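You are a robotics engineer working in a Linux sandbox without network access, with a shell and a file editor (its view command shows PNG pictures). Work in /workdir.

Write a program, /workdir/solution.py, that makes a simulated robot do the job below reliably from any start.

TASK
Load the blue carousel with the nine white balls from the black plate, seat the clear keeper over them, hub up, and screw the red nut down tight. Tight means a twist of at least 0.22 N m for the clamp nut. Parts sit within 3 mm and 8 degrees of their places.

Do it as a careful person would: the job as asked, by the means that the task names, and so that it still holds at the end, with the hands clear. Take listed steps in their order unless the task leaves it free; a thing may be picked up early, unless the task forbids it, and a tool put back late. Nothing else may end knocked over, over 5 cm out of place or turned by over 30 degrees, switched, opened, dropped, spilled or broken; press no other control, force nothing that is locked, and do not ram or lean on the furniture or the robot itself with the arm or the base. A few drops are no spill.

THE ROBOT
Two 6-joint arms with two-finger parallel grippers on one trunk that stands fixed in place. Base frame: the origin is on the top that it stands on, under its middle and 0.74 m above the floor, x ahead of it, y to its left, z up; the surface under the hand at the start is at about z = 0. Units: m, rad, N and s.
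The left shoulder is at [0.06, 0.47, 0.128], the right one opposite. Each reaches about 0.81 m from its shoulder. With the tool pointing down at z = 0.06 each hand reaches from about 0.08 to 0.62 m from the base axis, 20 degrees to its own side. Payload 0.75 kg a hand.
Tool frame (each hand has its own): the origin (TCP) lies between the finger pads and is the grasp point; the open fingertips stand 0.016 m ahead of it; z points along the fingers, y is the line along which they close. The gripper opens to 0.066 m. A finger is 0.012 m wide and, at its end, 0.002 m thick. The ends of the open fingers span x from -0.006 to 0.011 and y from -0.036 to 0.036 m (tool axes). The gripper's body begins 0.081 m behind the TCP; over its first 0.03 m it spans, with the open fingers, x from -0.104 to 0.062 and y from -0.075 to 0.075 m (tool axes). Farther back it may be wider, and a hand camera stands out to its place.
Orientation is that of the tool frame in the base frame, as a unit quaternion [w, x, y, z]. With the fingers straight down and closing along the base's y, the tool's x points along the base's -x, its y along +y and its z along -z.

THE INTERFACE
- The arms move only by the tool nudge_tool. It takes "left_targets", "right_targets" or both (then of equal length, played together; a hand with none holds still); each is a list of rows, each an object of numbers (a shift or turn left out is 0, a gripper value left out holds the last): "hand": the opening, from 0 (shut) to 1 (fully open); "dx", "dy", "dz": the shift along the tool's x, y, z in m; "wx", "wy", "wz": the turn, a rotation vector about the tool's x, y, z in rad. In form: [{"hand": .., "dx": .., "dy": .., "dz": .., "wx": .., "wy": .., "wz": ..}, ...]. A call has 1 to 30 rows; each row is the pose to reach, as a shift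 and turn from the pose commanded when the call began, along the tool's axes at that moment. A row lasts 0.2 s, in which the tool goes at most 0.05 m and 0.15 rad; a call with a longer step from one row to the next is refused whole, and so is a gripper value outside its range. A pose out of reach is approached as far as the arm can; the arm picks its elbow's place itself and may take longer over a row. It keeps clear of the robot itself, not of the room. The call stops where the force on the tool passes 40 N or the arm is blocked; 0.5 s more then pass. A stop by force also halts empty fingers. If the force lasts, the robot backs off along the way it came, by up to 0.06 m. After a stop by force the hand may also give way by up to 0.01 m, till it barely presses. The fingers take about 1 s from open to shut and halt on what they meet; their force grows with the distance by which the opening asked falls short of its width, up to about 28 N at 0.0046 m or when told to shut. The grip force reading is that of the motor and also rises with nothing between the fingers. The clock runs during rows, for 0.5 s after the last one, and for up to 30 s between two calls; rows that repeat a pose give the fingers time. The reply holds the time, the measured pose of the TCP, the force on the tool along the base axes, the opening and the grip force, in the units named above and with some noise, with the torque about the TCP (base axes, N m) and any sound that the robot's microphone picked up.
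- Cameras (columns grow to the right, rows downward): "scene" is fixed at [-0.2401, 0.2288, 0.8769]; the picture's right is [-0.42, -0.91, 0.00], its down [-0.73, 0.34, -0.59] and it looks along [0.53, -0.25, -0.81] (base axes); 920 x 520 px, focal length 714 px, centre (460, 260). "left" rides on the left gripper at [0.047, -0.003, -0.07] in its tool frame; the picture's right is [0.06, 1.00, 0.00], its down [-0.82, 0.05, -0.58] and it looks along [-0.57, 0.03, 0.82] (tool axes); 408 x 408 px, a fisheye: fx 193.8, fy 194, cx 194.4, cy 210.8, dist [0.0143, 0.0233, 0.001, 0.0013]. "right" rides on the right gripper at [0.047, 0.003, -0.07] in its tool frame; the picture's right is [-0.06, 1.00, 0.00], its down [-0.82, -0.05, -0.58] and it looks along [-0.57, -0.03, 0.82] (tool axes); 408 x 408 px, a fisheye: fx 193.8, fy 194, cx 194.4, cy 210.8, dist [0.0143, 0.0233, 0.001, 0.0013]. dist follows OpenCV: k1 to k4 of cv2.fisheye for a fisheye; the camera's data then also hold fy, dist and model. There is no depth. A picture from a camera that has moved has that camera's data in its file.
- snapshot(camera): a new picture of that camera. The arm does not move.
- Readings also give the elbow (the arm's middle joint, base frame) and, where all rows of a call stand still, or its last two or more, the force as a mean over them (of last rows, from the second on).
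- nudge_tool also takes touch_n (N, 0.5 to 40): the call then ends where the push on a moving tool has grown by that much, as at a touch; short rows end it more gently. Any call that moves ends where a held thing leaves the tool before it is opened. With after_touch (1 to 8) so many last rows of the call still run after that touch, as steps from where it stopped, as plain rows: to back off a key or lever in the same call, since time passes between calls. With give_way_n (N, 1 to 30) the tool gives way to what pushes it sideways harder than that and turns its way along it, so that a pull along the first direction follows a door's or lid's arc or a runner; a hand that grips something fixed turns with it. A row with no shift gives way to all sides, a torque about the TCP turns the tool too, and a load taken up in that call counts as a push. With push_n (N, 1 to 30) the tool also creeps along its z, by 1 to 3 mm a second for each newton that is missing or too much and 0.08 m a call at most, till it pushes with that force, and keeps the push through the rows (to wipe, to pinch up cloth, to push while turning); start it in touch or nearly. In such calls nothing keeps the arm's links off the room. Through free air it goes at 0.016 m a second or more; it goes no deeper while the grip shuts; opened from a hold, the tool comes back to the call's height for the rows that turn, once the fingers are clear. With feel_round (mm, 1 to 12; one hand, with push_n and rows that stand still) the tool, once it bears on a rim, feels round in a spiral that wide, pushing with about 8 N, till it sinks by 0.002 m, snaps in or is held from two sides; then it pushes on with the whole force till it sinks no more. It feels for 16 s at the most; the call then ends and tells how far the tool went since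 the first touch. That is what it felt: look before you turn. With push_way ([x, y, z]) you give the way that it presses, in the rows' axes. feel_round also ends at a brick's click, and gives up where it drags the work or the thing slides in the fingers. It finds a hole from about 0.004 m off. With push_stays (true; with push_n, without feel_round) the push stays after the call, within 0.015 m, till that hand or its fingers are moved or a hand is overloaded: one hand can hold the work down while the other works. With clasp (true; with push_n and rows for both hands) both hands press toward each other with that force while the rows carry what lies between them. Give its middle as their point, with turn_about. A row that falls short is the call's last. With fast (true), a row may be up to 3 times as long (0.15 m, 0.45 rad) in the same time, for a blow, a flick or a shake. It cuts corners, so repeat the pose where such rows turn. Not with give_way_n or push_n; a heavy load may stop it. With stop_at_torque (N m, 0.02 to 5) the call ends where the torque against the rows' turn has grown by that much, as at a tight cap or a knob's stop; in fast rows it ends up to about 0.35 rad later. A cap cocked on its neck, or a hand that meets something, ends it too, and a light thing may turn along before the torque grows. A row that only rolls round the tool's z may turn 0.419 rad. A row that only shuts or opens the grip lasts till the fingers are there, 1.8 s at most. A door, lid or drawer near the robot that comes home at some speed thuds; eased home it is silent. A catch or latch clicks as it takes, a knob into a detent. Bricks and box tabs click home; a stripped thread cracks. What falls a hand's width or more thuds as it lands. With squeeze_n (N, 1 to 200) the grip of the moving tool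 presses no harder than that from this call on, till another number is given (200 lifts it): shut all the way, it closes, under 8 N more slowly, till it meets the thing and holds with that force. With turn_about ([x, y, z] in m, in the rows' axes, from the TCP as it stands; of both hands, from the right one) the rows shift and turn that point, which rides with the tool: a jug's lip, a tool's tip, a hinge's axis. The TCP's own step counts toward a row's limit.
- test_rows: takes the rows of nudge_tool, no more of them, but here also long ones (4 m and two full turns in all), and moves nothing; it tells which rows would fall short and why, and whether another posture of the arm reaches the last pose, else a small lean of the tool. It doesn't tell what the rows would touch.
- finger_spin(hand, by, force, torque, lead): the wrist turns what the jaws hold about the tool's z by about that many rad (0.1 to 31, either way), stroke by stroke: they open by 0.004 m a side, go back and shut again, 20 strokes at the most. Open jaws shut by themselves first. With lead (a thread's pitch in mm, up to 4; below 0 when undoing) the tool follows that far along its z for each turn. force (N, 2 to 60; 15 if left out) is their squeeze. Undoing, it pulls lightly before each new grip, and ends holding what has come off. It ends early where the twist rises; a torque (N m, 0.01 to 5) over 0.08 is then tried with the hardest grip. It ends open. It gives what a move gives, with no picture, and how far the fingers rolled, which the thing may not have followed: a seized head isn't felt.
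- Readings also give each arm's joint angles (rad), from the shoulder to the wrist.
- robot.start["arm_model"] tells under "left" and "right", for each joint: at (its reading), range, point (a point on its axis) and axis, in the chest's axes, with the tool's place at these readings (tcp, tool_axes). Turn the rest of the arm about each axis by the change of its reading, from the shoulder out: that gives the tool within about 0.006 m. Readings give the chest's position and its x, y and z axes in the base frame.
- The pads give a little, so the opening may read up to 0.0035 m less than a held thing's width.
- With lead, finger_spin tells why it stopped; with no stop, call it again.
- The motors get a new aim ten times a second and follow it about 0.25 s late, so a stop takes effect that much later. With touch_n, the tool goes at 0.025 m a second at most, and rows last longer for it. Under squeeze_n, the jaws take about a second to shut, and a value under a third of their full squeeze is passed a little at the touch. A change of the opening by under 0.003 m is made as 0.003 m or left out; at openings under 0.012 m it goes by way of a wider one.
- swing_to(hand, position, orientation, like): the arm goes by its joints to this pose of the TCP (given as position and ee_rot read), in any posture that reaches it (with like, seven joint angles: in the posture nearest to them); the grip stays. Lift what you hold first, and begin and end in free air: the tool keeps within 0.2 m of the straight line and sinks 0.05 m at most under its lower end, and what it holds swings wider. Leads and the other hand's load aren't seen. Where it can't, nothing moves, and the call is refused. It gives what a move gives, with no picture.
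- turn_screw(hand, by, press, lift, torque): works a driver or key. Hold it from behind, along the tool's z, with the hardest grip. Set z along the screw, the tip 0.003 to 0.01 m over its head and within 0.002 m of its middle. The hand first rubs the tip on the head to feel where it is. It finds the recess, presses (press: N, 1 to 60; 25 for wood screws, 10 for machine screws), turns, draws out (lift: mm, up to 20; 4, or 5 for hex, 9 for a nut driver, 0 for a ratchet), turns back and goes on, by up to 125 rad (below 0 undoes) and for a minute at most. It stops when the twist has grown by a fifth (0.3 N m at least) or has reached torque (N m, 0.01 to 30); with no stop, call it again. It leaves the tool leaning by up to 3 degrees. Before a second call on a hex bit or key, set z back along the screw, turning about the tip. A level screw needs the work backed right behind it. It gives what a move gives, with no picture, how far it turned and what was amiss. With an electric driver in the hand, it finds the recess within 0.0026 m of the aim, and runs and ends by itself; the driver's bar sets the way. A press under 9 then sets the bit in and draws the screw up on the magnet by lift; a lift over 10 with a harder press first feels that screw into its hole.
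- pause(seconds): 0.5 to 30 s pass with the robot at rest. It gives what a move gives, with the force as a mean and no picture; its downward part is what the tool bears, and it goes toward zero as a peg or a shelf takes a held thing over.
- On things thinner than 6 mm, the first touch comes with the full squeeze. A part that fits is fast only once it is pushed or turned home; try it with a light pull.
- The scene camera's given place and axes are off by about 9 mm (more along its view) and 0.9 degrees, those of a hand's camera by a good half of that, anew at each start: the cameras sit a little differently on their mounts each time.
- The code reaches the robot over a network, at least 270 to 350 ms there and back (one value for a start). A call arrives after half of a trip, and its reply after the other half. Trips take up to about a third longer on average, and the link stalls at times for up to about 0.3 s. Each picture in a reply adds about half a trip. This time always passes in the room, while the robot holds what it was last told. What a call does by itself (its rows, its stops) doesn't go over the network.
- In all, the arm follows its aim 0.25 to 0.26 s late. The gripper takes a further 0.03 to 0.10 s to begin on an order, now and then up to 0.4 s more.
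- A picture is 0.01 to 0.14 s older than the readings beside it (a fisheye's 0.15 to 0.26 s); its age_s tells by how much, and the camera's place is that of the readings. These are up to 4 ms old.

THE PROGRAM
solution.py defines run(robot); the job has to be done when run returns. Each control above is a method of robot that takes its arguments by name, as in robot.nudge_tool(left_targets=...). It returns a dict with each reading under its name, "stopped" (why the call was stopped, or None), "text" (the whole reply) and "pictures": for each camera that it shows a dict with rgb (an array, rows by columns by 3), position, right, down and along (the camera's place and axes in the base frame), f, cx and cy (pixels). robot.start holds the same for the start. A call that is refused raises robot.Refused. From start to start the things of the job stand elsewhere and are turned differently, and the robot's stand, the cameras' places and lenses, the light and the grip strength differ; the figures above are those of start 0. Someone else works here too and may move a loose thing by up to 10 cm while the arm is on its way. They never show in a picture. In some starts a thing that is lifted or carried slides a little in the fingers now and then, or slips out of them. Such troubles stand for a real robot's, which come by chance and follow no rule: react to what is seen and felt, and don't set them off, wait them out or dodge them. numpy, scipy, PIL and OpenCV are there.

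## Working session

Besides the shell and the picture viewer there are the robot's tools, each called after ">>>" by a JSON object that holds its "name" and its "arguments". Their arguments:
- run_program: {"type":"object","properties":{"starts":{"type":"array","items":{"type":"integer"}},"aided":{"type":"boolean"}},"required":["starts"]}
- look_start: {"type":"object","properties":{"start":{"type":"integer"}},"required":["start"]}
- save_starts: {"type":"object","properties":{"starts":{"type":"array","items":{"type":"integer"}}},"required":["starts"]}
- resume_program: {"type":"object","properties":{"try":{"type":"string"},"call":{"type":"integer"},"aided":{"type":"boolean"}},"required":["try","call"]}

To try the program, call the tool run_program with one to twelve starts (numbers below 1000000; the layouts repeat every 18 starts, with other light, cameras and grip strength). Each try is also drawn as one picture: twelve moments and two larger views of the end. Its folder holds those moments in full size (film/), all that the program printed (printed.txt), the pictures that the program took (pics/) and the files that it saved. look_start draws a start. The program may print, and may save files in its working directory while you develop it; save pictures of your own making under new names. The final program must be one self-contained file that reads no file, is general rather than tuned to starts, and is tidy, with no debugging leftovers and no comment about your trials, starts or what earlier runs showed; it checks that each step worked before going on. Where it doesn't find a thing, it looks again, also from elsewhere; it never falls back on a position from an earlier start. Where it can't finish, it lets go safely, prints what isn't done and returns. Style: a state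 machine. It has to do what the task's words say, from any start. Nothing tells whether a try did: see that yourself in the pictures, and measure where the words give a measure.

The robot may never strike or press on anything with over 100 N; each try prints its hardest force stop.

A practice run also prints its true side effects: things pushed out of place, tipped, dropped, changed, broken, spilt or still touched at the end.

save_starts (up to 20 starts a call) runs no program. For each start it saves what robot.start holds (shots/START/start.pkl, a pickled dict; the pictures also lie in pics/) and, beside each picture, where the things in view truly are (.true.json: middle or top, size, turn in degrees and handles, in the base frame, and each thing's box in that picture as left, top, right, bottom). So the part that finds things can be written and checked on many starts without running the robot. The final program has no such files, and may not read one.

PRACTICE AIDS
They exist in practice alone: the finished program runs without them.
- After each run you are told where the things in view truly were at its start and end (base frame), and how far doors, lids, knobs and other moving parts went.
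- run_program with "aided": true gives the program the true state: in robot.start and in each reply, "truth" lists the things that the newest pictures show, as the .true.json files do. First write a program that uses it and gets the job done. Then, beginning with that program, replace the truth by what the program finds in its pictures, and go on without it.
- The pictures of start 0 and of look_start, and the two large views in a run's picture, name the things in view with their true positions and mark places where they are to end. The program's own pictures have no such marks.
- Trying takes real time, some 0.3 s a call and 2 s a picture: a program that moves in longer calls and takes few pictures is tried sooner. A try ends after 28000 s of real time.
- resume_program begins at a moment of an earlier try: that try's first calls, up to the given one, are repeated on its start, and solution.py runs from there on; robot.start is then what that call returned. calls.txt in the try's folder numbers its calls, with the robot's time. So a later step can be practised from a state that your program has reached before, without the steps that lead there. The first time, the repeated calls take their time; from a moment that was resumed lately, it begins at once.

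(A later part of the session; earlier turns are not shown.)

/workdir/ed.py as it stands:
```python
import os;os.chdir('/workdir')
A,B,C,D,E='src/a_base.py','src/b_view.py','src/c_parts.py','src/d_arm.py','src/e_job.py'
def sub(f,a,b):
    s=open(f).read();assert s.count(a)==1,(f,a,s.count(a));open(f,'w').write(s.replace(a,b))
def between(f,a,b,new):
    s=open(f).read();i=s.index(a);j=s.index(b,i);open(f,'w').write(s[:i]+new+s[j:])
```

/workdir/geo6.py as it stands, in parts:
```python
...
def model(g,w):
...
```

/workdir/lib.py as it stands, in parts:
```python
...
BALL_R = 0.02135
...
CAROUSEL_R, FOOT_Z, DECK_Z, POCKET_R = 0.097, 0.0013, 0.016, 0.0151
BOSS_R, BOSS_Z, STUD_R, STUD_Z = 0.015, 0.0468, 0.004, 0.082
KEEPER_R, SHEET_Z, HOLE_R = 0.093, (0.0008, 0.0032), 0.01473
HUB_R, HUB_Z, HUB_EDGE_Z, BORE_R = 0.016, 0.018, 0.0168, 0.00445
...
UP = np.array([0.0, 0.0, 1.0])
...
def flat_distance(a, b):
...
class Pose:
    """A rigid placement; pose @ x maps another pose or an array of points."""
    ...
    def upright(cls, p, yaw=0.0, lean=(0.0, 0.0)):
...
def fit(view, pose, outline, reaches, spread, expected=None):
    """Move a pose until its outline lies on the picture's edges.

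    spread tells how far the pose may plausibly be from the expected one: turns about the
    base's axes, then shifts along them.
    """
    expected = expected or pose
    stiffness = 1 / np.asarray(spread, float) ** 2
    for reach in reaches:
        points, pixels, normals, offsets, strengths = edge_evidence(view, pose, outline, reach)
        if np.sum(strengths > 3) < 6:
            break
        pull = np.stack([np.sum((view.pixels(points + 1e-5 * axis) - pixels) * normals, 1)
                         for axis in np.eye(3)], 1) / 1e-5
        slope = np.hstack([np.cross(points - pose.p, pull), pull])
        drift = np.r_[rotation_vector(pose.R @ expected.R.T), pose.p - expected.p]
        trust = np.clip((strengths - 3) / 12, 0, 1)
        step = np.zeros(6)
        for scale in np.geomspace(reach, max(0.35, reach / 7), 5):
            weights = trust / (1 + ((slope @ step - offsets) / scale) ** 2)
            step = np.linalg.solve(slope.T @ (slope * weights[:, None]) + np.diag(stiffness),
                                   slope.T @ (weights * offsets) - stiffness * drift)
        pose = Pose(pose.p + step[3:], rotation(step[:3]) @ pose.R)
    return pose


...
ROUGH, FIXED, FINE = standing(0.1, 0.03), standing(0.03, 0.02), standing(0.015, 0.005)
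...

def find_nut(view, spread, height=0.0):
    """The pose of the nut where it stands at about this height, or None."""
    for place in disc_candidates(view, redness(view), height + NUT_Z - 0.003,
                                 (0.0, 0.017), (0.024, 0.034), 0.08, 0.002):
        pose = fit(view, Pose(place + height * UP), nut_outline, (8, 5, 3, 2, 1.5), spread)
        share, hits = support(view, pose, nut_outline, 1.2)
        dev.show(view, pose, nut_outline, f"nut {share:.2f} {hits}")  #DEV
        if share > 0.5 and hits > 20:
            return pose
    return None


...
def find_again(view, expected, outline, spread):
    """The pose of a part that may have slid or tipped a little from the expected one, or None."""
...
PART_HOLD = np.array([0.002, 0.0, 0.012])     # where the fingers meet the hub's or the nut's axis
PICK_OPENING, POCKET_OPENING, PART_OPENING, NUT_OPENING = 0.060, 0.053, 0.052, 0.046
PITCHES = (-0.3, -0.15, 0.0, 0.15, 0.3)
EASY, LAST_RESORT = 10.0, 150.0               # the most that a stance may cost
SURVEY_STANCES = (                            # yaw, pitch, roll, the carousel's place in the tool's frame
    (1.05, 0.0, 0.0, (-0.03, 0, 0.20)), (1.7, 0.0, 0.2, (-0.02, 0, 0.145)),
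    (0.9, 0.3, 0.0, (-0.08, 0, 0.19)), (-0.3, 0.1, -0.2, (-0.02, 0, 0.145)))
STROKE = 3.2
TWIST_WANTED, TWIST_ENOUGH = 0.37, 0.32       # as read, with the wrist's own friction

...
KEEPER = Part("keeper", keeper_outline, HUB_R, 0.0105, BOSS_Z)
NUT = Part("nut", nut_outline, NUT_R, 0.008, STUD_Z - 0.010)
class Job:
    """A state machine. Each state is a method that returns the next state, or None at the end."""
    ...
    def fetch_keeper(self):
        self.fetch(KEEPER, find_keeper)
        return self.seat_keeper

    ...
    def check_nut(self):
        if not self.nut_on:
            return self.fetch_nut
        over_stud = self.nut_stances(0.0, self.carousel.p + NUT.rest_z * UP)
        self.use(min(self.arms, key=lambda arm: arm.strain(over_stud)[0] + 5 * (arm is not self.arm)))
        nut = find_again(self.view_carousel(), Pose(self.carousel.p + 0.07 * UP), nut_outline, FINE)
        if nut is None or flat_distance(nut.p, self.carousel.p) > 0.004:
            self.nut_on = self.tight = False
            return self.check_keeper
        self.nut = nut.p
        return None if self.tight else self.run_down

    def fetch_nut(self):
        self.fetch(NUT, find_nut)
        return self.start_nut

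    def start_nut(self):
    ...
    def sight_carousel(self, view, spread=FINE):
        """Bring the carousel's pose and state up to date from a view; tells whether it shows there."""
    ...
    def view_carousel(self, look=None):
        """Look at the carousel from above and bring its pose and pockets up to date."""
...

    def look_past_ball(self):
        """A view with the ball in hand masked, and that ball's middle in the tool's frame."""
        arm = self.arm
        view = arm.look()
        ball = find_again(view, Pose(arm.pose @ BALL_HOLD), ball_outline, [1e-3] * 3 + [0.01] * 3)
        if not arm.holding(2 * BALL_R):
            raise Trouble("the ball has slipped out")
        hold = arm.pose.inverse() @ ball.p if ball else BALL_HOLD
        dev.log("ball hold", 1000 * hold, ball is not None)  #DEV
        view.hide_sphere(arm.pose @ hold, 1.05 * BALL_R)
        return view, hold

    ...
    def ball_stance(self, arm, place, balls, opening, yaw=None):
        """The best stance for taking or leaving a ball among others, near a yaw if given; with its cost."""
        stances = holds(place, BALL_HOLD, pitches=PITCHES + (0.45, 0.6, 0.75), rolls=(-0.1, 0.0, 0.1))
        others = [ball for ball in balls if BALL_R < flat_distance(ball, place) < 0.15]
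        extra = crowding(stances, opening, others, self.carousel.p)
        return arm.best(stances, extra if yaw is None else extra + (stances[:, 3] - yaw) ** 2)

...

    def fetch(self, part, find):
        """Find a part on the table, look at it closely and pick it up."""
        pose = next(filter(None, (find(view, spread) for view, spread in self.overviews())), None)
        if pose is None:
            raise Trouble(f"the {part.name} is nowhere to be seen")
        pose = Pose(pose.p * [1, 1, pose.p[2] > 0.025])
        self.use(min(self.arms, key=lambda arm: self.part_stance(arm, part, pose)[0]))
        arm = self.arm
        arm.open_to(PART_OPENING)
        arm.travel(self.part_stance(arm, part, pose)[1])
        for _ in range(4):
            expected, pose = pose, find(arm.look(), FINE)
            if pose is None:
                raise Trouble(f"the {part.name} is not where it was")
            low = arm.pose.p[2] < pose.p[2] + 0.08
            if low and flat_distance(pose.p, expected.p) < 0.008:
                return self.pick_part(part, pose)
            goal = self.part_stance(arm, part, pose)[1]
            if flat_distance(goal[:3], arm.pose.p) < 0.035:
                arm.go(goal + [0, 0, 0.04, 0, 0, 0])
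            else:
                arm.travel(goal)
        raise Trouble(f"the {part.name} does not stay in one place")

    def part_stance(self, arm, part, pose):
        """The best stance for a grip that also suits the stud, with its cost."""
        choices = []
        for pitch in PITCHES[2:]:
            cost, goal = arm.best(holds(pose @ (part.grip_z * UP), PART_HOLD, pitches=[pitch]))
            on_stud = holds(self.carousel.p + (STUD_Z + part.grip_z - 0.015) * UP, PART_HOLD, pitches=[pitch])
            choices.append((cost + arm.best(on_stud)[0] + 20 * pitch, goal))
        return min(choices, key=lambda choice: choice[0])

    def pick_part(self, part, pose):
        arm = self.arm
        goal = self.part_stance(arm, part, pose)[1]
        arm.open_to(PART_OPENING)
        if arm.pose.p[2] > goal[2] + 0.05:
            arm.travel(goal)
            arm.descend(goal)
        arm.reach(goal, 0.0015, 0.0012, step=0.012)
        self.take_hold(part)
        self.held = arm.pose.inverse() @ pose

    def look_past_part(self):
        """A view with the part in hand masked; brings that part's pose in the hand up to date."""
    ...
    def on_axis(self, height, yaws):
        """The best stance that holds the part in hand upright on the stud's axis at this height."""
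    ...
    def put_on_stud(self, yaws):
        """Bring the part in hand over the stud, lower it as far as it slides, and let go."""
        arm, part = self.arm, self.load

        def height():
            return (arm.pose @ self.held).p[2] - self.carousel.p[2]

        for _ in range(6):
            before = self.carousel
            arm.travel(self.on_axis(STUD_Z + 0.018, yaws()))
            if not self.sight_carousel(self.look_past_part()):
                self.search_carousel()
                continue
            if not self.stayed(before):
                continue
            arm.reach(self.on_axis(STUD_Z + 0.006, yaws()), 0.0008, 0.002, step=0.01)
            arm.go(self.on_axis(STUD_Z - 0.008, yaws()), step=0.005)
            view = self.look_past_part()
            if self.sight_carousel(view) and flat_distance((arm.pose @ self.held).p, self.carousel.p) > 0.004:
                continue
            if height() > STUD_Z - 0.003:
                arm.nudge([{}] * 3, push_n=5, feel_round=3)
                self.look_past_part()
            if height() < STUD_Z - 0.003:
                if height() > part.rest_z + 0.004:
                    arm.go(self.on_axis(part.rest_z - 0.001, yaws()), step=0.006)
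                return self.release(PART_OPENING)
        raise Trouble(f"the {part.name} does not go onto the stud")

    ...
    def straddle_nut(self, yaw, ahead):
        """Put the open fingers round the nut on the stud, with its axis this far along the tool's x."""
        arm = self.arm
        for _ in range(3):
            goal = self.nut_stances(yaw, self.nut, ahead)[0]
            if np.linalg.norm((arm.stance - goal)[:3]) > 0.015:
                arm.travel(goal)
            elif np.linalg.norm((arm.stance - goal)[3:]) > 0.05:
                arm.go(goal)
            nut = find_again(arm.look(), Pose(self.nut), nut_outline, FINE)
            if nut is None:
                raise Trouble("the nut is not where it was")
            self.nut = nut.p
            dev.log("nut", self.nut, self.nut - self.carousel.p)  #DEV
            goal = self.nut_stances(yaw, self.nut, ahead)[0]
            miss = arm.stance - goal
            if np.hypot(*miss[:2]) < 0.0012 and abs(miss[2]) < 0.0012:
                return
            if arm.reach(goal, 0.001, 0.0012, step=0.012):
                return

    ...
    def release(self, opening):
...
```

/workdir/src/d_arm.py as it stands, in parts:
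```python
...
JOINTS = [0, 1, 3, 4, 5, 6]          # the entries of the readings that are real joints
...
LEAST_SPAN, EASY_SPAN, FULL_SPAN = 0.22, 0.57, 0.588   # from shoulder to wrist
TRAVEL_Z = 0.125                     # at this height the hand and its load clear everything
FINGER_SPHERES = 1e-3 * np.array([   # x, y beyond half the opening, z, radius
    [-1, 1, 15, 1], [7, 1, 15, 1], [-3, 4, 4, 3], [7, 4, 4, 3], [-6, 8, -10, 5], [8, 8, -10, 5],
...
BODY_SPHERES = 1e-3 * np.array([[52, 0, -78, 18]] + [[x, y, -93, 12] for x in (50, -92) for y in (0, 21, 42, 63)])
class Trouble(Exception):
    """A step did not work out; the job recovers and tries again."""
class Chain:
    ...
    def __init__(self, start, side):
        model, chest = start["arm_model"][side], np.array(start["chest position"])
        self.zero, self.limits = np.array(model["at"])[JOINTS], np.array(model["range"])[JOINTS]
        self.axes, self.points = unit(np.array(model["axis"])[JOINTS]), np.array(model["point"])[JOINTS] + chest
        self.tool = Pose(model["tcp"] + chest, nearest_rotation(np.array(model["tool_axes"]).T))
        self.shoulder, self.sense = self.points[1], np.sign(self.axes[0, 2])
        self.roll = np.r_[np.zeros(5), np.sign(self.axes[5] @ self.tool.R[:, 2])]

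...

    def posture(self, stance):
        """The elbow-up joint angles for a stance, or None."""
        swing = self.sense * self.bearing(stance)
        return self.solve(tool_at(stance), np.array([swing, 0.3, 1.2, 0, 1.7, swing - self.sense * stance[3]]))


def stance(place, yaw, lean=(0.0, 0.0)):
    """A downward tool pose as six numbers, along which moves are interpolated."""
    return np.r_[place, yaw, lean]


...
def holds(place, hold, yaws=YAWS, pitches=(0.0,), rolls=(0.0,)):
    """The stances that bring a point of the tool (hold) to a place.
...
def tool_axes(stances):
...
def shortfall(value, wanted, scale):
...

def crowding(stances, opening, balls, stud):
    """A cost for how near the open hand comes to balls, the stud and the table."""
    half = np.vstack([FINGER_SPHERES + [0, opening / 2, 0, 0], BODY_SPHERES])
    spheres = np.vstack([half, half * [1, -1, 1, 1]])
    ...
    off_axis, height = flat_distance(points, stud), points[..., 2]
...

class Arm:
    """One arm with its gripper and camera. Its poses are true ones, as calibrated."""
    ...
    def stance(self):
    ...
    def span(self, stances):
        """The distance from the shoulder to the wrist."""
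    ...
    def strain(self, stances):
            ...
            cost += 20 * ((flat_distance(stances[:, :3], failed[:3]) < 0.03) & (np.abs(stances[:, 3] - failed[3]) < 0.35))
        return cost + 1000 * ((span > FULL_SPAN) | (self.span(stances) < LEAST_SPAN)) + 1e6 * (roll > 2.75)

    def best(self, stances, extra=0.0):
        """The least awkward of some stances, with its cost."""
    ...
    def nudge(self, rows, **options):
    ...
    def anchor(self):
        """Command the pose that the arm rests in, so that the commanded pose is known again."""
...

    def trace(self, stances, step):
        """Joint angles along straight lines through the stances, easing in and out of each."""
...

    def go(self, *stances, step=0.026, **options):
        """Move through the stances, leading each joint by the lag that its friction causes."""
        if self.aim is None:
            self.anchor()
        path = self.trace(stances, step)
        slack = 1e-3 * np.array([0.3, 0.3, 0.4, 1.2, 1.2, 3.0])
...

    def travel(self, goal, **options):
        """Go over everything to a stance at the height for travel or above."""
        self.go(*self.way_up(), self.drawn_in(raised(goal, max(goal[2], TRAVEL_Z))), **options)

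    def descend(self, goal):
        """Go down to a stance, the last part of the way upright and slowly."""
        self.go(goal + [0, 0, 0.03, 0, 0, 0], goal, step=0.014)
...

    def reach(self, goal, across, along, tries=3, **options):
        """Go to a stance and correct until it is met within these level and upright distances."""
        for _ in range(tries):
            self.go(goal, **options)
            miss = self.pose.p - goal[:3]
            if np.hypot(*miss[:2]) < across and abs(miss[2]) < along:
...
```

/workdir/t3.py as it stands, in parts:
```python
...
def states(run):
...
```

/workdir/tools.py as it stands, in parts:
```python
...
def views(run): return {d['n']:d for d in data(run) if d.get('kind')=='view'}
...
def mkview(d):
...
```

```bash
cd /workdir && for s in 45 107 109; do echo == $s; awk '/STATE tighten/{f=1} /STATE check_nut/{f=0} f' runs/010_start$s/log.txt | grep -E "^twist|TRUTH|torques|^nut" | cut -c1-110; done; grep -B6 -A8 "0.2606" runs/010_start109/log.txt | cut -c1-170
```

```text
== 45
nut [ 0.1933 -0.0194  0.0643] [ 0.0025 -0.0043  0.064 ]
   torques [0.3187 0.3289 0.2487 0.2286]
twist 0.2812 2.1618 33.0
   torques [0.409  0.3792 0.339  0.2691]
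twist 0.3491 2.2478 33.4
   torques [0.3799 0.3295 0.3396 0.3096]
twist 0.3396 2.2973 33.1
   torques [0.3289 0.3293 0.3286 0.2892]
twist 0.3190 2.3484 33.2
   torques [0.28   0.2793 0.2297 0.2394]
twist 0.2571 2.4014 33.2
== 107
nut [ 0.1595 -0.0372  0.0644] [ 0.0003 -0.0019  0.0639]
   torques [0.3015 0.2516 0.2317 0.2105]
twist 0.2488 2.0014 33.6
   torques [0.3513 0.3611 0.2712 0.2711]
twist 0.3137 2.0930 32.9
   torques [0.4099 0.37   0.3411 0.2607]
twist 0.3454 2.1491 32.7
   torques [0.4095 0.3396 0.2895 0.2696]
twist 0.3270 2.1995 33.4
   torques [0.3906 0.3604 0.3204 0.26  ]
twist 0.3329 2.2486 33.1
   torques [0.3403 0.3306 0.3306 0.2807]
twist 0.3206 2.2967 33.4
== 109
nut [ 0.2743 -0.0151  0.064 ] [-0.0003 -0.0017  0.0632]
   torques [0.2007 0.1707 0.1606 0.1206]
twist 0.1631 1.9629 21.2
   torques [0.1101 0.1001 0.0701 0.0601]
twist 0.0851 2.0640 20.7
   torques [0.2195 0.1996 0.1596 0.1296]
twist 0.1771 2.1612 20.9
   torques [0.3108 0.2108 0.211  0.1508]
twist 0.2209 2.2542 20.9
   torques [0.2995 0.2795 0.2495 0.1995]
twist 0.2570 2.3573 21.1
   torques [0.4302 0.36   0.2999 0.2698]
twist 0.3400 2.4454 20.5
   torques [0.3789 0.3389 0.2698 0.2889]
twist 0.3191 2.4926 20.4
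   torques [0.3502 0.2901 0.2699 0.2398]
twist 0.2875 2.5484 20.2
   torques [0.3299 0.3    0.2498 0.2297]
twist 0.2774 2.6353 21.2
   off [ 0.3051  0.4514 -0.5548  0.856  -0.568   1.5938]
  #138 t=334.6 r nudge_tool {'right_targets': 7} at [ 0.2777 -0.0064  0.0987  1.2249  0.0075 -0.0006] w 0.0329 g 21.1 q3 1.1400 F [1.  2.1 4.6] Tz -0.0100  
     TRUTH clamp nut ([0.271, -0.006, 0.089], -163.0, 12)
   off [ 0.5232  2.1656  4.3977 -1.4535 10.1688 -3.031 ]
   view 41 right
      fit again 0.86
held [ 7.0459  0.5422 18.3641] [0.0023 0.2606] at [ 0.4509  0.4433 79.8519] [-0.2368  0.0886]
      fit covered 0.92 228 0.0006
carousel [ 0.2746 -0.0133  0.0006] -0.2191 [ 0.0006 -0.0022] [1 1 1 1 1 1 1 1 1]
  #140 t=338.8 r nudge_tool {'right_targets': 3, 'push_n': 5, 'feel_round': 3} at [ 0.2773 -0.0064  0.0916  1.2248 -0.0136  0.0013] w 0.0322 g 20.7 q3 1.1300 F [4.3 9.5 4
     text: right joints allow a turn about the tool's z of: [3.142, -2.793] | the right tool went since the first touch: [0.0001, 0.0002, -0.0062] | stopped in row 3 (rig
     TRUTH clamp nut ([0.271, -0.008, 0.083], -159.0, 24)
   view 42 right
      fit again 0.91
held [ 8.5943  0.6934 17.5125] [0.0039 0.4012] at [-0.4658 -0.4388 73.5967] [-0.3888  0.1414]
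```

```bash
cd /workdir && tail -48 runs/010_start107/calls.txt | cut -c1-150 | grep -v pause; tail -8 runs/010_start109/calls.txt | cut -c1-150; grep -n "clamp nut" runs/010_start107/log.txt | tail -4
```

```text
190 490.5 s nudge_tool
191 490.8 s snapshot
192 492.9 s nudge_tool
193 497.8 s nudge_tool
194 501.4 s nudge_tool
195 508.7 s nudge_tool
196 512.0 s nudge_tool
197 518.0 s nudge_tool
198 519.3 s nudge_tool
199 519.6 s snapshot
200 520.9 s swing_to
201 522.8 s nudge_tool
202 524.0 s nudge_tool
203 525.5 s nudge_tool
208 532.4 s nudge_tool
213 539.2 s nudge_tool
218 546.1 s nudge_tool
223 553.0 s nudge_tool
228 559.8 s nudge_tool
233 566.4 s nudge_tool
234 569.6 s nudge_tool
235 570.0 s snapshot
236 574.3 s nudge_tool
237 576.6 s nudge_tool
225 521.7 s pause
226 523.0 s pause
227 524.2 s pause
228 525.5 s nudge_tool
229 528.5 s nudge_tool
230 528.8 s snapshot
231 532.4 s nudge_tool
232 535.0 s nudge_tool
429:     TRUTH clamp nut ([0.156, -0.036, 0.079], -2.0, 0)
451:     TRUTH clamp nut ([0.156, -0.036, 0.077], 165.0, 0)
468:     TRUTH clamp nut ([0.156, -0.036, 0.075], -25.0, 0)
492:     TRUTH clamp nut ([0.155, -0.036, 0.073], 173.0, 0)
```

```bash
cd /workdir && cat > p4.py <<'E'
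def run(robot):
    def yaws():
        t={x['name']:x for x in robot.snapshot(camera='right').get('truth',[])}
        return [t.get(n,{}).get('yaw') for n in ('clamp nut','scan carousel')]
    def show(r,tag):
        p=robot.pause(seconds=0.5)
        print(tag,'q',r['right_joint angles'][6],'Tz',r['right_wrist_torque'][2],p['right_wrist_torque'][2],yaws())
    r=robot.nudge_tool(right_targets=[{'hand':0}]);show(r,'grip')
    for k in range(12):
        r=robot.nudge_tool(right_targets=[{'wz':-0.03},{'wz':-0.06}]);show(r,k)
    robot.nudge_tool(right_targets=[{'hand':0.7}])
E
cp p4.py solution.py
```

```text
(no output)
```

>>> {"name": "resume_program", "arguments": {"try": "010_start107", "call": 233, "aided": true}}

```text
start 107: the program ran to its end; ended at 609 s after 40 calls; force stops 0; side effects: none; picture: runs/011_start107/film.png
truly, at the start (base frame, m): scan carousel middle [0.222, -0.05, 0.041], turned -88.0 degrees; sample ball middle [0.103, 0.241, 0.031], turned -83.0 degrees; sample ball middle [0.112, 0.171, 0.031], turned -83.0 degrees; sample ball middle [0.121, 0.102, 0.031], turned -83.0 degrees; sample ball middle [0.173, 0.249, 0.031], turned -83.0 degrees; sample ball middle [0.181, 0.18, 0.031], turned -83.0 degrees; sample ball middle [0.19, 0.111, 0.031], turned -83.0 degrees; sample ball middle [0.242, 0.258, 0.031], turned -83.0 degrees; sample ball middle [0.251, 0.189, 0.031], turned -83.0 degrees; sample ball middle [0.26, 0.119, 0.031], turned -83.0 degrees; ball keeper middle [0.209, -0.299, 0.009], turned -86.0 degrees; clamp nut middle [0.366, -0.076, 0.009], turned 156.0 degrees; pocket plate middle [0.181, 0.18, 0.008], turned -83.0 degrees
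truly, at the end (base frame, m): scan carousel middle [0.155, -0.036, 0.041], turned -84.0 degrees; sample ball middle [0.162, -0.108, 0.031], turned -49.0 degrees; sample ball middle [0.09, -0.007, 0.031], turned -11.0 degrees; sample ball middle [0.086, -0.056, 0.031], turned 172.0 degrees; sample ball middle [0.115, -0.096, 0.031], turned 25.0 degrees; sample ball middle [0.124, 0.028, 0.031], turned -4.0 degrees; sample ball middle [0.227, -0.042, 0.031], turned -109.0 degrees; sample ball middle [0.173, 0.033, 0.031], turned -61.0 degrees; sample ball middle [0.207, -0.087, 0.031], turned -31.0 degrees; sample ball middle [0.214, 0.005, 0.031], turned -71.0 degrees; ball keeper middle [0.155, -0.036, 0.056], turned -45.0 degrees; clamp nut middle [0.155, -0.037, 0.073], turned -161.0 degrees; pocket plate middle [0.181, 0.18, 0.008], turned -83.0 degrees
grip q 2.325 Tz -0.03 -0.02 [158.0, -84.0]
0 q 2.318 Tz -0.45 -0.39 [159.0, -84.0]
1 q 2.262 Tz -0.46 -0.41 [162.0, -84.0]
2 q 2.19 Tz -0.34 -0.35 [166.0, -84.0]
3 q 2.122 Tz -0.33 -0.28 [170.0, -84.0]
4 q 2.061 Tz -0.25 -0.24 [174.0, -84.0]
5 q 1.993 Tz -0.31 -0.25 [178.0, -84.0]
6 q 1.932 Tz -0.2 -0.12 [-179.0, -84.0]
7 q 1.869 Tz -0.11 -0.15 [-175.0, -84.0]
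8 q 1.808 Tz -0.11 -0.12 [-172.0, -84.0]
9 q 1.745 Tz -0.06 -0.06 [-168.0, -84.0]
10 q 1.679 Tz -0.11 -0.1 [-165.0, -84.0]
11 q 1.62 Tz -0.06 0.0 [-161.0, -84.0]
```

>>> {"name": "resume_program", "arguments": {"try": "010_start109", "call": 228, "aided": true}}

```text
start 109: the program ran to its end; ended at 565 s after 40 calls; force stops 0; side effects: none; picture: runs/012_start109/film.png
truly, at the start (base frame, m): scan carousel middle [0.27, -0.01, 0.041], turned -92.0 degrees; sample ball middle [0.115, 0.294, 0.031], turned -82.0 degrees; sample ball middle [0.125, 0.225, 0.031], turned -82.0 degrees; sample ball middle [0.135, 0.156, 0.031], turned -82.0 degrees; sample ball middle [0.185, 0.304, 0.031], turned -82.0 degrees; sample ball middle [0.195, 0.235, 0.031], turned -82.0 degrees; sample ball middle [0.205, 0.166, 0.031], turned -82.0 degrees; sample ball middle [0.254, 0.314, 0.031], turned -82.0 degrees; sample ball middle [0.264, 0.245, 0.031], turned -82.0 degrees; sample ball middle [0.274, 0.176, 0.031], turned -82.0 degrees; ball keeper middle [0.237, -0.272, 0.009], turned -85.0 degrees; clamp nut middle [0.456, -0.115, 0.009], turned 165.0 degrees; pocket plate middle [0.195, 0.235, 0.008], turned -82.0 degrees
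truly, at the end (base frame, m): scan carousel middle [0.27, -0.01, 0.041], turned -93.0 degrees; sample ball middle [0.209, 0.028, 0.031], turned -118.0 degrees; sample ball middle [0.313, -0.068, 0.031], turned -84.0 degrees; sample ball middle [0.334, 0.022, 0.031], turned -88.0 degrees; sample ball middle [0.248, 0.058, 0.031], turned -66.0 degrees; sample ball middle [0.266, -0.083, 0.031], turned -52.0 degrees; sample ball middle [0.34, -0.027, 0.031], turned -118.0 degrees; sample ball middle [0.298, 0.056, 0.031], turned -102.0 degrees; sample ball middle [0.221, -0.064, 0.031], turned -140.0 degrees; sample ball middle [0.198, -0.02, 0.031], turned -95.0 degrees; ball keeper middle [0.27, -0.01, 0.056], turned -53.0 degrees; clamp nut middle [0.27, -0.011, 0.073], turned -156.0 degrees; pocket plate middle [0.195, 0.235, 0.008], turned -82.0 degrees
grip q 2.656 Tz 0.02 0.02 [178.0, -93.0]
0 q 2.627 Tz -0.22 -0.18 [179.0, -93.0]
1 q 2.56 Tz -0.17 -0.16 [179.0, -93.0]
2 q 2.491 Tz -0.13 -0.03 [179.0, -93.0]
3 q 2.457 Tz -0.31 -0.24 [179.0, -93.0]
4 q 2.405 Tz -0.41 -0.36 [180.0, -93.0]
5 q 2.349 Tz -0.46 -0.32 [-178.0, -93.0]
6 q 2.283 Tz -0.36 -0.25 [-174.0, -93.0]
7 q 2.217 Tz -0.3 -0.27 [-171.0, -93.0]
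8 q 2.15 Tz -0.23 -0.2 [-167.0, -93.0]
9 q 2.082 Tz -0.18 -0.16 [-163.0, -93.0]
10 q 2.021 Tz -0.18 -0.16 [-160.0, -93.0]
11 q 1.958 Tz -0.11 -0.14 [-156.0, -93.0]
```

```bash
cd /workdir && grep -B16 -A22 "0.2606" runs/010_start109/log.txt | cut -c1-190 | grep -v "^     text"
```

```text
   off [-0.3427  0.1303 -0.3671  1.8504 -2.9007 -1.3411]
   view 40 right
      fit again 0.94
held [ 4.434   0.6402 19.7623] [-0.0014 -0.0033] at [ -0.5983   0.3518 103.7274] [ 0.0014 -0.0046]
      fit covered 0.89 212 0.0006
carousel [ 0.275  -0.0125  0.0006] -0.2211 [ 0.003  -0.0047] [1 1 1 1 1 1 1 1 1]
  #136 t=330.5 r nudge_tool {'right_targets': 6} at [ 0.2772 -0.0094  0.1083  1.2261 -0.0004  0.0035] w 0.0329 g 20.6 q3 1.1300 F [-1.3 -2.9 -1.2] Tz -0.0200  
     TRUTH clamp nut ([0.271, -0.009, 0.098], -164.0, 0)
   off [ 0.0733 -0.8504  0.0242 -0.2555  2.2092  1.1479]
  #137 t=332.3 r nudge_tool {'right_targets': 5} at [ 0.2774 -0.0081  0.1078  1.2272 -0.0032  0.004 ] w 0.0329 g 20.9 q3 1.1200 F [4.1 8.1 2. ] Tz 0.0000  
   off [ 0.3051  0.4514 -0.5548  0.856  -0.568   1.5938]
  #138 t=334.6 r nudge_tool {'right_targets': 7} at [ 0.2777 -0.0064  0.0987  1.2249  0.0075 -0.0006] w 0.0329 g 21.1 q3 1.1400 F [1.  2.1 4.6] Tz -0.0100  
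     TRUTH clamp nut ([0.271, -0.006, 0.089], -163.0, 12)
   off [ 0.5232  2.1656  4.3977 -1.4535 10.1688 -3.031 ]
   view 41 right
      fit again 0.86
held [ 7.0459  0.5422 18.3641] [0.0023 0.2606] at [ 0.4509  0.4433 79.8519] [-0.2368  0.0886]
      fit covered 0.92 228 0.0006
carousel [ 0.2746 -0.0133  0.0006] -0.2191 [ 0.0006 -0.0022] [1 1 1 1 1 1 1 1 1]
  #140 t=338.8 r nudge_tool {'right_targets': 3, 'push_n': 5, 'feel_round': 3} at [ 0.2773 -0.0064  0.0916  1.2248 -0.0136  0.0013] w 0.0322 g 20.7 q3 1.1300 F [4.3 9.5 4.5] Tz -0.0300 STOP 
     TRUTH clamp nut ([0.271, -0.008, 0.083], -159.0, 24)
   view 42 right
      fit again 0.91
held [ 8.5943  0.6934 17.5125] [0.0039 0.4012] at [-0.4658 -0.4388 73.5967] [-0.3888  0.1414]
  #142 t=340.7 r nudge_tool {'right_targets': 1} at [ 0.2776 -0.0058  0.091   1.2249 -0.008   0.0005] w 0.0521 g 0.1 q3 1.1400 F [ 4.5 13.   2.2] Tz 0.0000  
     TRUTH clamp nut ([0.27, -0.01, 0.081], -155.0, 0)
STATE check_nut right [1 1 1 1 1 1 1 1 1]
  #143 t=341.8 r swing_to {} at [ 0.2776 -0.0057  0.0907  1.2249 -0.008   0.0005] w 0.0521 g 0.0 q3 1.1400 F [ 5.3 11.2  3.1] Tz 0.0100  
  #144 t=344.4 r nudge_tool {'right_targets': 9} at [ 0.2667 -0.0306  0.1212  1.1971  0.1326 -0.0504] w 0.0521 g 0.0 q3 1.4200 F [ 0.5  1.7 -2.3] Tz 0.0400  
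   off [-1.131   0.1304 -3.7859 -2.9246 -7.2053  3.9451]
   view 43 right
      fit covered 0.80 221 0.0009
carousel [ 0.2745 -0.0134  0.0009] -0.2212 [ 0.004  -0.0056] [1 1 1 1 1 1 1 1 1]
      fit again 0.98
STATE run_down right [1 1 1 1 1 1 1 1 1]
  #146 t=346.1 r nudge_tool {'right_targets': 1} at [ 0.2669 -0.0306  0.1215  1.1971  0.1342 -0.0492] w 0.0462 g 0.0 q3 1.4200 F [2.4 5.7 1. ] Tz 0.0100  
  #147 t=349.7 r nudge_tool {'right_targets': 14} at [ 0.2754 -0.0135  0.125   1.9768 -0.0002 -0.0031] w 0.0462 g 0.0 q3 1.1200 F [ -4.  -10.3  -4.2] Tz 0.0200  
   off [ 0.5505 -0.8763  0.0093 -0.4691 -0.2098 -3.1463]
```

```bash
cd /workdir && python3 - <<'E'
from ed import *
# obstacles
between(D,'def crowding(','class Arm:','''def crowding(stances, opening, balls, stud, drums):
    """A cost for how near the open hand comes to balls and to drums (radius, top) round the stud."""
    half = np.vstack([FINGER_SPHERES + [0, opening / 2, 0, 0], BODY_SPHERES])
    spheres = np.vstack([half, half * [1, -1, 1, 1]])
    points = stances[:, None, :3] + spheres[:, :3] @ tool_axes(stances).transpose(0, 2, 1)
    off_axis, height = flat_distance(points, stud), points[..., 2]
    gaps = [np.linalg.norm(points - ball, axis=2) - BALL_R for ball in balls]
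    gaps += [np.hypot(np.maximum(off_axis - radius, 0), np.maximum(height - top, 0)) for radius, top in drums]
    gap = np.min(np.array(gaps) - spheres[:, 3], axis=(0, 2))
    return shortfall(gap, 0.011, 0.002) + IMPOSSIBLE * (gap < 0.003)


''')
sub(D,'''        return cost + 1000 * ((span > FULL_SPAN) | (self.span(stances) < LEAST_SPAN)) + 1e6 * (roll > 2.75)''',
'''        beyond = (span > FULL_SPAN) | (self.span(stances) < LEAST_SPAN)
        return cost + IMPOSSIBLE * (beyond + 100 * (roll > 2.75))''')
sub(D,'''FINGER_SPHERES =''','''TOUCH = 25                           # a push of this many newtons ends a descent
EASY, LAST_RESORT, IMPOSSIBLE = 10.0, 150.0, 1000.0    # costs of stances
FINGER_SPHERES =''')
sub(E,'''EASY, LAST_RESORT = 10.0, 150.0               # the most that a stance may cost
''','''OPEN_DRUMS = [(STUD_R, STUD_Z), (BOSS_R, BOSS_Z), (np.inf, 0.0)]         # the last one is the table
COVERED_DRUMS = [(STUD_R, STUD_Z), (HUB_R, BOSS_Z + HUB_Z), (KEEPER_R + 0.002, BOSS_Z + 0.005)]
''')
sub(E,'''crowding(stances, opening, others, self.carousel.p)''','''crowding(stances, opening, others, self.carousel.p, OPEN_DRUMS)''')
sub(E,'0.37, 0.32','0.37, 0.30')
between(D,'    def posture(self','\ndef stance(place','')
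sub(D,'''self.zero, self.limits = np.array(model["at"])[JOINTS], np.array(model["range"])[JOINTS]''','''self.zero = np.array(model["at"])[JOINTS]''')
sub(D,'def trace(self, stances, step)','def joint_path(self, stances, step)')
sub(D,'self.trace(stances, step)','self.joint_path(stances, step)')
sub(D,'''    def go(self, *stances, step=0.026, **options):
        """Move through the stances, leading each joint by the lag that its friction causes."""
        if self.aim is None:
            self.anchor()
''','''    def go(self, *stances, step=0.026):
        """Move through the stances, leading each joint by the lag that its friction causes.

        A move down among the parts is slow and ends at a touch.
        """
        if self.aim is None:
            self.anchor()
        sinking = stances[-1][2] < min(self.pose.p[2] - 0.004, TRAVEL_Z - 0.01)
        options = {"touch_n": TOUCH} if sinking else {}
''')
sub(D,'def travel(self, goal, **options):','def travel(self, goal):')
sub(D,'max(goal[2], TRAVEL_Z))), **options)','max(goal[2], TRAVEL_Z))))')
sub(D,'def reach(self, goal, across, along, tries=3, **options):','def reach(self, goal, across, along, tries=3):')
sub(D,'''            self.go(goal, **options)
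            miss = self.pose.p''','''            self.go(goal, step=0.012)
            miss = self.pose.p''')
sub(D,'the last part of the way upright and slowly.','the last part of the way upright.')
sub(E,'arm.reach(goal, 0.0015, 0.0012, step=0.012)','arm.reach(goal, 0.0015, 0.0012)')
sub(E,'0.0008, 0.002, step=0.01)','0.0008, 0.002)')
sub(E,'arm.reach(goal, 0.001, 0.0012, step=0.012)','arm.reach(goal, 0.001, 0.0012)')
# fetch -> approach
sub(E,'''        self.fetch(KEEPER, find_keeper)
''','''        self.pick_part(KEEPER, self.approach(KEEPER, find_keeper))
''')
sub(E,'''        self.fetch(NUT, find_nut)
        return self.start_nut
''','''        pose = self.approach(NUT, self.sight_nut)
        self.nut_on = flat_distance(pose.p, self.carousel.p) < STUD_R
        if self.nut_on:
            return self.check_nut
        self.pick_part(NUT, pose)
        return self.start_nut
''')
sub(E,'''        nut = find_again(self.view_carousel(), Pose(self.carousel.p + 0.07 * UP), nut_outline, FINE)
        if nut is None or flat_distance(nut.p, self.carousel.p) > 0.004:
''','''        nut = self.sight_nut(self.view_carousel(), FINE)
        if nut is None or flat_distance(nut.p, self.carousel.p) > STUD_R or not self.keeper_on:
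''')
sub(E,'''    def look_past_ball(self):''','''    def sight_nut(self, view, spread):
        """The nut's pose in a view: on the stud, else on the keeper, else on the table; or None."""
        for height, within in ((NUT.rest_z - 0.003, STUD_R), (BOSS_Z + SHEET_Z[1], KEEPER_R), (0.0, np.inf)):
            pose = find_nut(view, spread, height)
            if pose and flat_distance(pose.p, self.carousel.p) < within:
                return pose
        return None

    def look_past_ball(self):''')
sub(C,'def find_nut(view, spread, height=0.0):','def find_nut(view, spread, height):')
sub(E,'''    def fetch(self, part, find):
        """Find a part on the table, look at it closely and pick it up."""''','''    def approach(self, part, find):
        """Find a part, bring the open hand over it and return its pose as seen from there."""''')
sub(E,'return self.pick_part(part, pose)','return pose')
between(E,'    def part_stance(','    def pick_part','''    def part_stance(self, arm, part, pose):
        """The best stance for a grip that clears the carousel and also suits the stud, with its cost."""
        drums = COVERED_DRUMS if flat_distance(pose.p, self.carousel.p) > CAROUSEL_R else COVERED_DRUMS[:2]
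        choices = []
        for pitch in PITCHES[2:]:
            stances = holds(pose @ (part.grip_z * UP), PART_HOLD, pitches=[pitch])
            cost, goal = arm.best(stances, crowding(stances, PART_OPENING, [], self.carousel.p, drums))
            on_stud = holds(self.carousel.p + (STUD_Z + part.grip_z - 0.015) * UP, PART_HOLD, pitches=[pitch])
            choices.append((cost + arm.best(on_stud)[0] + 20 * pitch, goal))
        return min(choices, key=lambda choice: choice[0])

''')
between(E,'''            view = self.look_past_part()
            if self.sight_carousel(view) and flat''','''        raise Trouble(f"the {part.name} does not go onto''','''            self.sight_carousel(self.look_past_part())
            if over_stud() and height() > STUD_Z - 0.003:
                arm.nudge([{}] * 3, push_n=5, feel_round=3)
                self.sight_carousel(self.look_past_part())
            if over_stud() and height() < STUD_Z - 0.003:
                if height() > part.rest_z + 0.004:
                    arm.go(self.on_axis(part.rest_z - 0.001, yaws()), step=0.006)
                return self.release(PART_OPENING)
''')
sub(E,'''        for _ in range(6):
            before = self.carousel
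            arm.travel(self.on_axis''','''        def over_stud():
            return flat_distance((arm.pose @ self.held).p, self.carousel.p) < STUD_R

        for _ in range(6):
            before = self.carousel
            arm.travel(self.on_axis''')
E
sed -n '/def forward/,/^def stance/p' src/d_arm.py | tail -8; python3 build.py; cat t4.py | head -40; python3 t2.py 2>&1 | tail -12 | cut -c1-200
```

```text
                return q
            slope = np.hstack([np.cross(axes, at.p - points), axes])
            step = np.linalg.solve(slope @ slope.T + 1e-7 * np.eye(6), slope @ error)
            q = q + step * min(1.0, 0.3 / np.abs(step).max())
        return None


def stance(place, yaw, lean=(0.0, 0.0)):
from t3 import *
import os
for run in sorted(os.listdir('runs')):
    if run[:3] not in sys.argv[1:]: continue
    V=views(run);S=states(run);o=''
    for n,d in V.items():
        st=S[n][0]
        if st=='fetch_keeper' and any(m[1].startswith('keeper') for m in d['marks']):
            v=mkview(d);t=time.time();p=find_keeper(v,FIXED if d['name']=='scene' else FINE)
            o+=f" | {n}{d['name'][0]} {max([float(m[1].split()[1]) for m in v.marks] or [0]):.2f}/{len(v.marks)}"+('' if p else ' NONE')
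    print(run,o)
12 9 9 9  L(0)>7(3,0.18) L(0)>8(3,0.18) L(0)>6(2,0.18) L(0)>5(2,0.18) L(0)>0(1,0.10) L(0)>4(1,0.10) L(0)>3(0,0.10) L(0)>2(0,0.10) L(0)>1(0,0.10) 0.4 0.28
      [('r', np.float64(0.5), [0.9, 0.0, 0.0]), ('r', np.float64(0.5), [0.8, 0.0, 0.0])] [array([1.2]), array([0.7])]
13 9 9 10  L(0)>7(7,0.46) L(0)>6(6,0.32) L(0)>0(4,0.32) L(0)>5(2,0.18) L(0)>1(1,0.18) L(0)>4(1,0.15) L(0)>2(0,0.00) L(0)>3(1,0.10) R0(0)>8(0,0.00) L(0)>0(5,0.32) 0.5 0.35
      [('r', np.float64(0.2), [0.8, 0.0, 0.0]), ('r', np.float64(0.0), [0.7, 0.0, 0.0])] [array([81.4]), array([0.3])]
14 9 9 9  L(0)>5(3,0.15) L(0)>4(3,0.18) L(0)>7(2,0.18) L(0)>6(3,0.00) L(0)>8(2,0.18) L(0)>0(1,0.18) L(0)>3(1,0.10) L(0)>2(0,0.10) L(0)>1(0,0.10) 0.5 0.29
      [('r', np.float64(0.9), [1.5, 0.0, 0.0]), ('r', np.float64(0.6), [0.9, 0.0, 0.0])] [array([0.6]), array([1.])]
15 9 9 9  L(0)>8(3,0.32) L(0)>7(4,0.18) L(0)>0(3,0.10) L(0)>6(1,0.18) L(0)>1(1,0.10) L(0)>5(0,0.00) L(0)>3(0,0.00) L(0)>4(1,0.10) L(1)>2(0,0.10) 0.6 0.3
      [('r', np.float64(1.4), [1.0, 0.0, 0.0]), ('r', np.float64(6.0), [0.8, 0.11, -0.1])] [array([1.6]), array([1.6])]
16 9 9 9  L(0)>8(1,0.15) L(0)>7(1,0.10) L(0)>0(1,0.00) L(0)>6(0,0.00) L(0)>1(0,0.00) L(0)>5(0,0.00) L(0)>4(0,0.00) L(0)>3(0,0.00) L(0)>2(0,0.10) 0.4 0.28
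      [('r', np.float64(8.3), [0.6, 0.08, -0.12]), ('r', np.float64(7.9), [1.1, 0.13, -0.07])] [array([0.3]), array([1202.7])]
17 9 9 9  L(0)>7(6,0.32) L(0)>6(5,0.32) L(0)>0(4,0.32) L(0)>5(1,0.18) L(0)>1(1,0.15) L(0)>4(0,0.00) L(0)>2(0,0.00) L(0)>3(1,0.10) R(4)>8(0,0.10) 0.6 0.29
      [('r', np.float64(0.0), [0.9, 0.0, 0.0]), ('r', np.float64(0.3), [0.5, 0.0, 0.0])] [array([26.3]), array([0.3])]
```

```bash
cd /workdir && python3 - <<'E'
from ed import *
sub(E,'low = arm.pose.p[2] < pose.p[2] + 0.08','low = arm.pose.p[2] < pose.p[2] + 0.09')
sub(E,'arm.go(goal + [0, 0, 0.04, 0, 0, 0])','arm.go(goal + [0, 0, 0.052, 0, 0, 0])')
sub(E,'if arm.pose.p[2] > goal[2] + 0.05:','if arm.pose.p[2] > goal[2] + 0.065 or abs(arm.stance[3] - goal[3]) > 0.3:')
E
python3 build.py; sed -n 1,30p t3.py; cat tools.py
```

```text
from tools import *; from lib import *; import time,re,sys
rng=np.random.default_rng(0)
def states(run):
    out={};st=None;car=None
    for l in open(f'runs/{run}/log.txt'):
        if l.startswith('STATE'): st=l.split()[1];f=np.array([int(x) for x in re.findall(r'\d',l.split('[')[1])],bool)
        m=re.match(r'carousel \[(.*?)\] (\S+)',l)
        if m and name!='scene': car=Pose.upright(np.array(m[1].split(),float)*[1,1,0],float(m[2]))
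        m=re.match(r'   view (\d+) (\w+)',l)
        if m: name=m[2];out[int(m[1])]=(st,f,car)
    return out
if __name__=='__main__':
  for run,ns,cov in (('007_start0',[36,37,38,39],1),('007_start16',[51,54,55,56,62,63],1),('007_start11',[42,43,45,51,52,54,55,56],1),('007_start0',[34,35,20,21],0),('007_start16',[34,35,36,37,38,41,52,57],0)):
    V=views(run);S=states(run)
    for n in ns:
        st,f,car=S[n];o=[]
        for k in range(5):
            v=mkview(V[n]);d=0 if k==0 else 0.02 if k<4 else 0.1;a=rng.uniform(0,7)
            near=Pose.upright(car.p+[d*np.cos(a),d*np.sin(a),0],car.yaw+(k>0)*rng.uniform(-.3,.3));t=time.time()
            p=find_carousel(v,FIXED if V[n]['name']=='scene' else ROUGH if run=='007_start16' and 33<n<42 else FINE,near,f if f.sum()!=6 else np.ones(9,bool),bool(cov))
            o.append(('None' if p is None else str((1000*(p.p-car.p)).round(1)))+f' {max(float(m[1].split()[1]) for m in v.marks):.2f}/{len(v.marks)} {time.time()-t:.1f}s')
        print(run[4:],n,V[n]['name'][0],st,' | '.join(o))
import pickle,cv2,numpy as np,glob,json
from mont import mont
np.set_printoptions(precision=4,suppress=True,linewidth=200)
def overlay(rgb,marks,s=2,usable=None,only=None):
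    im=cv2.resize(np.ascontiguousarray(rgb[:,:,::-1]).astype(np.uint8),None,fx=s,fy=s,interpolation=cv2.INTER_CUBIC)
    if usable is not None:
        cs=cv2.findContours(cv2.resize((usable>0.5).astype(np.uint8),im.shape[1::-1]),cv2.RETR_LIST,cv2.CHAIN_APPROX_NONE)[0];cv2.drawContours(im,cs,-1,(255,0,255),1)
    cols=[(0,255,255),(0,255,0),(255,255,0),(0,128,255),(255,0,255)]
    k=0
    for px,t in marks:
        if only and not t.startswith(only): continue
        for u in px: cv2.circle(im,tuple(((u+.5)*s).astype(int).tolist()),1,cols[k%5],-1)
        if k<14: cv2.putText(im,t,(3,im.shape[0]-24-14*k),0,0.45,cols[k%5],1)
        k+=1
    return im
def data(run): return pickle.load(open(f'runs/{run}/log.pkl','rb'))
def views(run): return {d['n']:d for d in data(run) if d.get('kind')=='view'}
def pic(d):
    p=dict(d['pic']);p['rgb']=cv2.imdecode(p['rgb'],1);return p
def mkview(d):
    import lib
    v=lib.View(pic(d),lib.Pose(*d['pose']),d.get('balance',np.ones(3)));v.usable=cv2.imdecode(d['usable'],0).astype(np.float32);v.marks=[];return v
def sheet(run,ns,s=1.5,cols=3,marks=True,out='pics/a.png'):
    V=views(run);ims=[]
    for n in ns:
        d=V[n];rgb=pic(d)['rgb'];sc=s if rgb.shape[1]<500 else s*408/920
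        im=overlay(rgb,d['marks'] if marks else [],sc);cv2.putText(im,f"{n} {d['name']}",(3,im.shape[0]-6),0,0.5,(255,255,255),1);ims.append(im)
    mont(ims,out,cols,1)
if __name__=='__main__':
    import sys
    sheet(sys.argv[1],[int(x) for x in sys.argv[4:]],float(sys.argv[2]),int(sys.argv[3]))
```

```bash
cd /workdir && cat > t5.py <<'E'
from t3 import *
import os,types
for run in sorted(os.listdir('runs')):
    if run[:3] not in sys.argv[1:]: continue
    V=views(run);S=states(run);o=''
    for n,d in V.items():
        st,f,car=S[n]
        if st in('fetch_nut','check_nut','check_keeper'):
            v=mkview(d);t=time.time();j=types.SimpleNamespace(carousel=S.get(n+1,S[n])[2] if st!='fetch_nut' else car)
            p=Job.sight_nut(j,v,FIXED if d['name']=='scene' else FINE)
            o+=f" |{st[0]}{st[6]}{d['name'][0]} "+(f"{1000*flat_distance(p.p,car.p):.0f},{1000*p.p[2]:.0f},{float(v.marks[-1][1].split()[1]):.2f}" if p else 'NONE')
    print(run[4:],o)
E
python3 t5.py 008 010
```

```text
start19  |ckr 212,1,0.95 |fns 236,-22,0.95 |fnr 214,-0,0.95 |fnr 214,-0,0.96 |cnr 1,71,0.92 |cnr 3,67,0.75
start20  |ckr 161,-3,0.89 |fns 211,-13,0.87 |fnr 161,-0,0.94 |fnr 161,-2,0.98 |fnr 161,-1,0.96 |cnr 0,71,0.96 |cnr 3,63,0.94
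start22  |ckr NONE |fns 179,-10,0.64 |fnr 201,-3,0.96 |fnr 200,-2,0.96 |cnr 1,70,0.96 |cnr 0,64,0.79
start23  |ckr 176,-1,0.99 |fns NONE |fns 184,-23,0.98 |fnr 176,-0,0.95 |fnr 176,-1,0.96 |cnr 0,70,0.95 |cnr 1,63,0.73
start25  |ckr 187,-5,0.99 |fns NONE |fns 200,-19,0.99 |fnr 181,-1,0.99 |fnr 181,-2,0.99 |cnr 2,70,0.94 |cnr 1,65,0.76
start31  |ckr 209,-0,0.85 |fns NONE |fns 228,-1,0.98 |fnr 211,3,0.96 |fnr 211,-1,0.94 |cnr 0,71,0.93 |cnr 1,63,0.95
start32  |ckr NONE |fns 203,-7,0.96 |fnr 208,0,0.99 |fnr 208,-1,0.94 |cnr 1,71,0.85 |cnr 3,66,0.76
start34  |ckr 139,-1,0.97 |fns 155,-26,0.98 |fnr 139,-1,0.99 |fnr 139,-2,0.98 |fnr 139,-2,0.98 |cnl 9,71,0.95 |cnl 2,64,0.75
start101  |ckr 175,-0,0.95 |fns 172,-7,0.96 |fnr 177,-4,0.95 |fnr 176,-3,0.95 |cnl 5,71,0.99 |cnl 1,66,0.74
start102  |ckr 233,-5,0.84 |fns NONE |fns 249,-25,0.99 |fnr 226,-1,0.92 |fnr 226,-2,0.95 |cnr 2,71,0.93 |cnr 0,64,0.75
start103  |ckr 208,2,0.96 |fns NONE |fns 246,-23,0.95 |fnr 211,-1,0.98 |fnr 212,0,0.99 |fnr 212,0,0.94 |cnr 0,72,0.99 |cnr 3,64,0.95
start104  |ckr 204,1,0.89 |fns 194,-15,0.98 |fnr 207,-1,0.96 |fnr 207,-1,0.92 |cnr 2,70,0.87 |cnr 1,63,0.79
start105  |ckr 214,0,0.94 |fns NONE |fns 231,-23,0.99 |fnr 215,-4,0.96 |fnr 216,-2,0.98 |fnr 215,1,0.92 |cnr 1,70,0.89 |cnr 3,66,0.77
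start106  |ckr 140,-2,0.97 |fns 157,-12,1.00 |fnr 139,-1,0.98 |fnr 139,-1,0.99 |cnl 6,71,0.99 |cnl 1,64,0.74
start107  |ckr 219,-3,0.82 |fns NONE |fns 234,-24,0.96 |fnr 215,0,0.96 |fnr 215,-0,0.95 |cnr 0,71,0.98 |cnr 2,64,0.95
start108  |ckr 190,-3,0.87 |fns NONE |fns 212,-15,1.00 |fnr 187,2,0.96 |fnr 188,1,0.96 |cnr 2,71,0.89 |cnr 1,67,0.76
start109  |ckr 214,-0,0.78 |fns 244,-5,1.00 |fnr 213,-0,0.96 |fnr 214,0,0.98 |cnr 1,71,0.96 |cnr 2,66,0.76
start110  |ckr 122,-1,0.84 |fns 129,-19,0.85 |fnr 121,-1,0.98 |fnr 121,-1,0.95 |fns 123,-10,0.60 |fnr 121,-1,0.98 |fnr 121,-1,0.98 |fns 128,-18,0.81 |fnr 121,-2,0.99 |fnr 121,-1,0.95 |cnr 1,71,0.98 |cnr 1,66,0.76
start111  |ckr 217,-2,0.98 |fns 231,-18,0.70 |fnr 215,-2,0.98 |fnr 215,-3,0.95 |cnr 0,71,0.95 |cnr 1,63,0.93
start45  |ckr NONE |fns 200,-12,0.99 |fnr 189,-2,0.98 |fnr 189,-1,0.95 |cnr 0,71,0.90 |cnr 5,65,0.75
```

```bash
cd /workdir && python3 - <<'E'
from ed import *
sub(E,'STROKE = 3.2\n','ON_STUD = 0.007                               # a nut this near to the stud\'s axis is on it\nSTROKE = 3.2\n')
sub(E,'self.nut_on = flat_distance(pose.p, self.carousel.p) < STUD_R','self.nut_on = flat_distance(pose.p, self.carousel.p) < ON_STUD')
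sub(E,'flat_distance(nut.p, self.carousel.p) > STUD_R or','flat_distance(nut.p, self.carousel.p) > ON_STUD or')
sub(E,'(NUT.rest_z - 0.003, STUD_R)','(NUT.rest_z - 0.003, ON_STUD)')
E
python3 build.py
```

```text
(no output)
```

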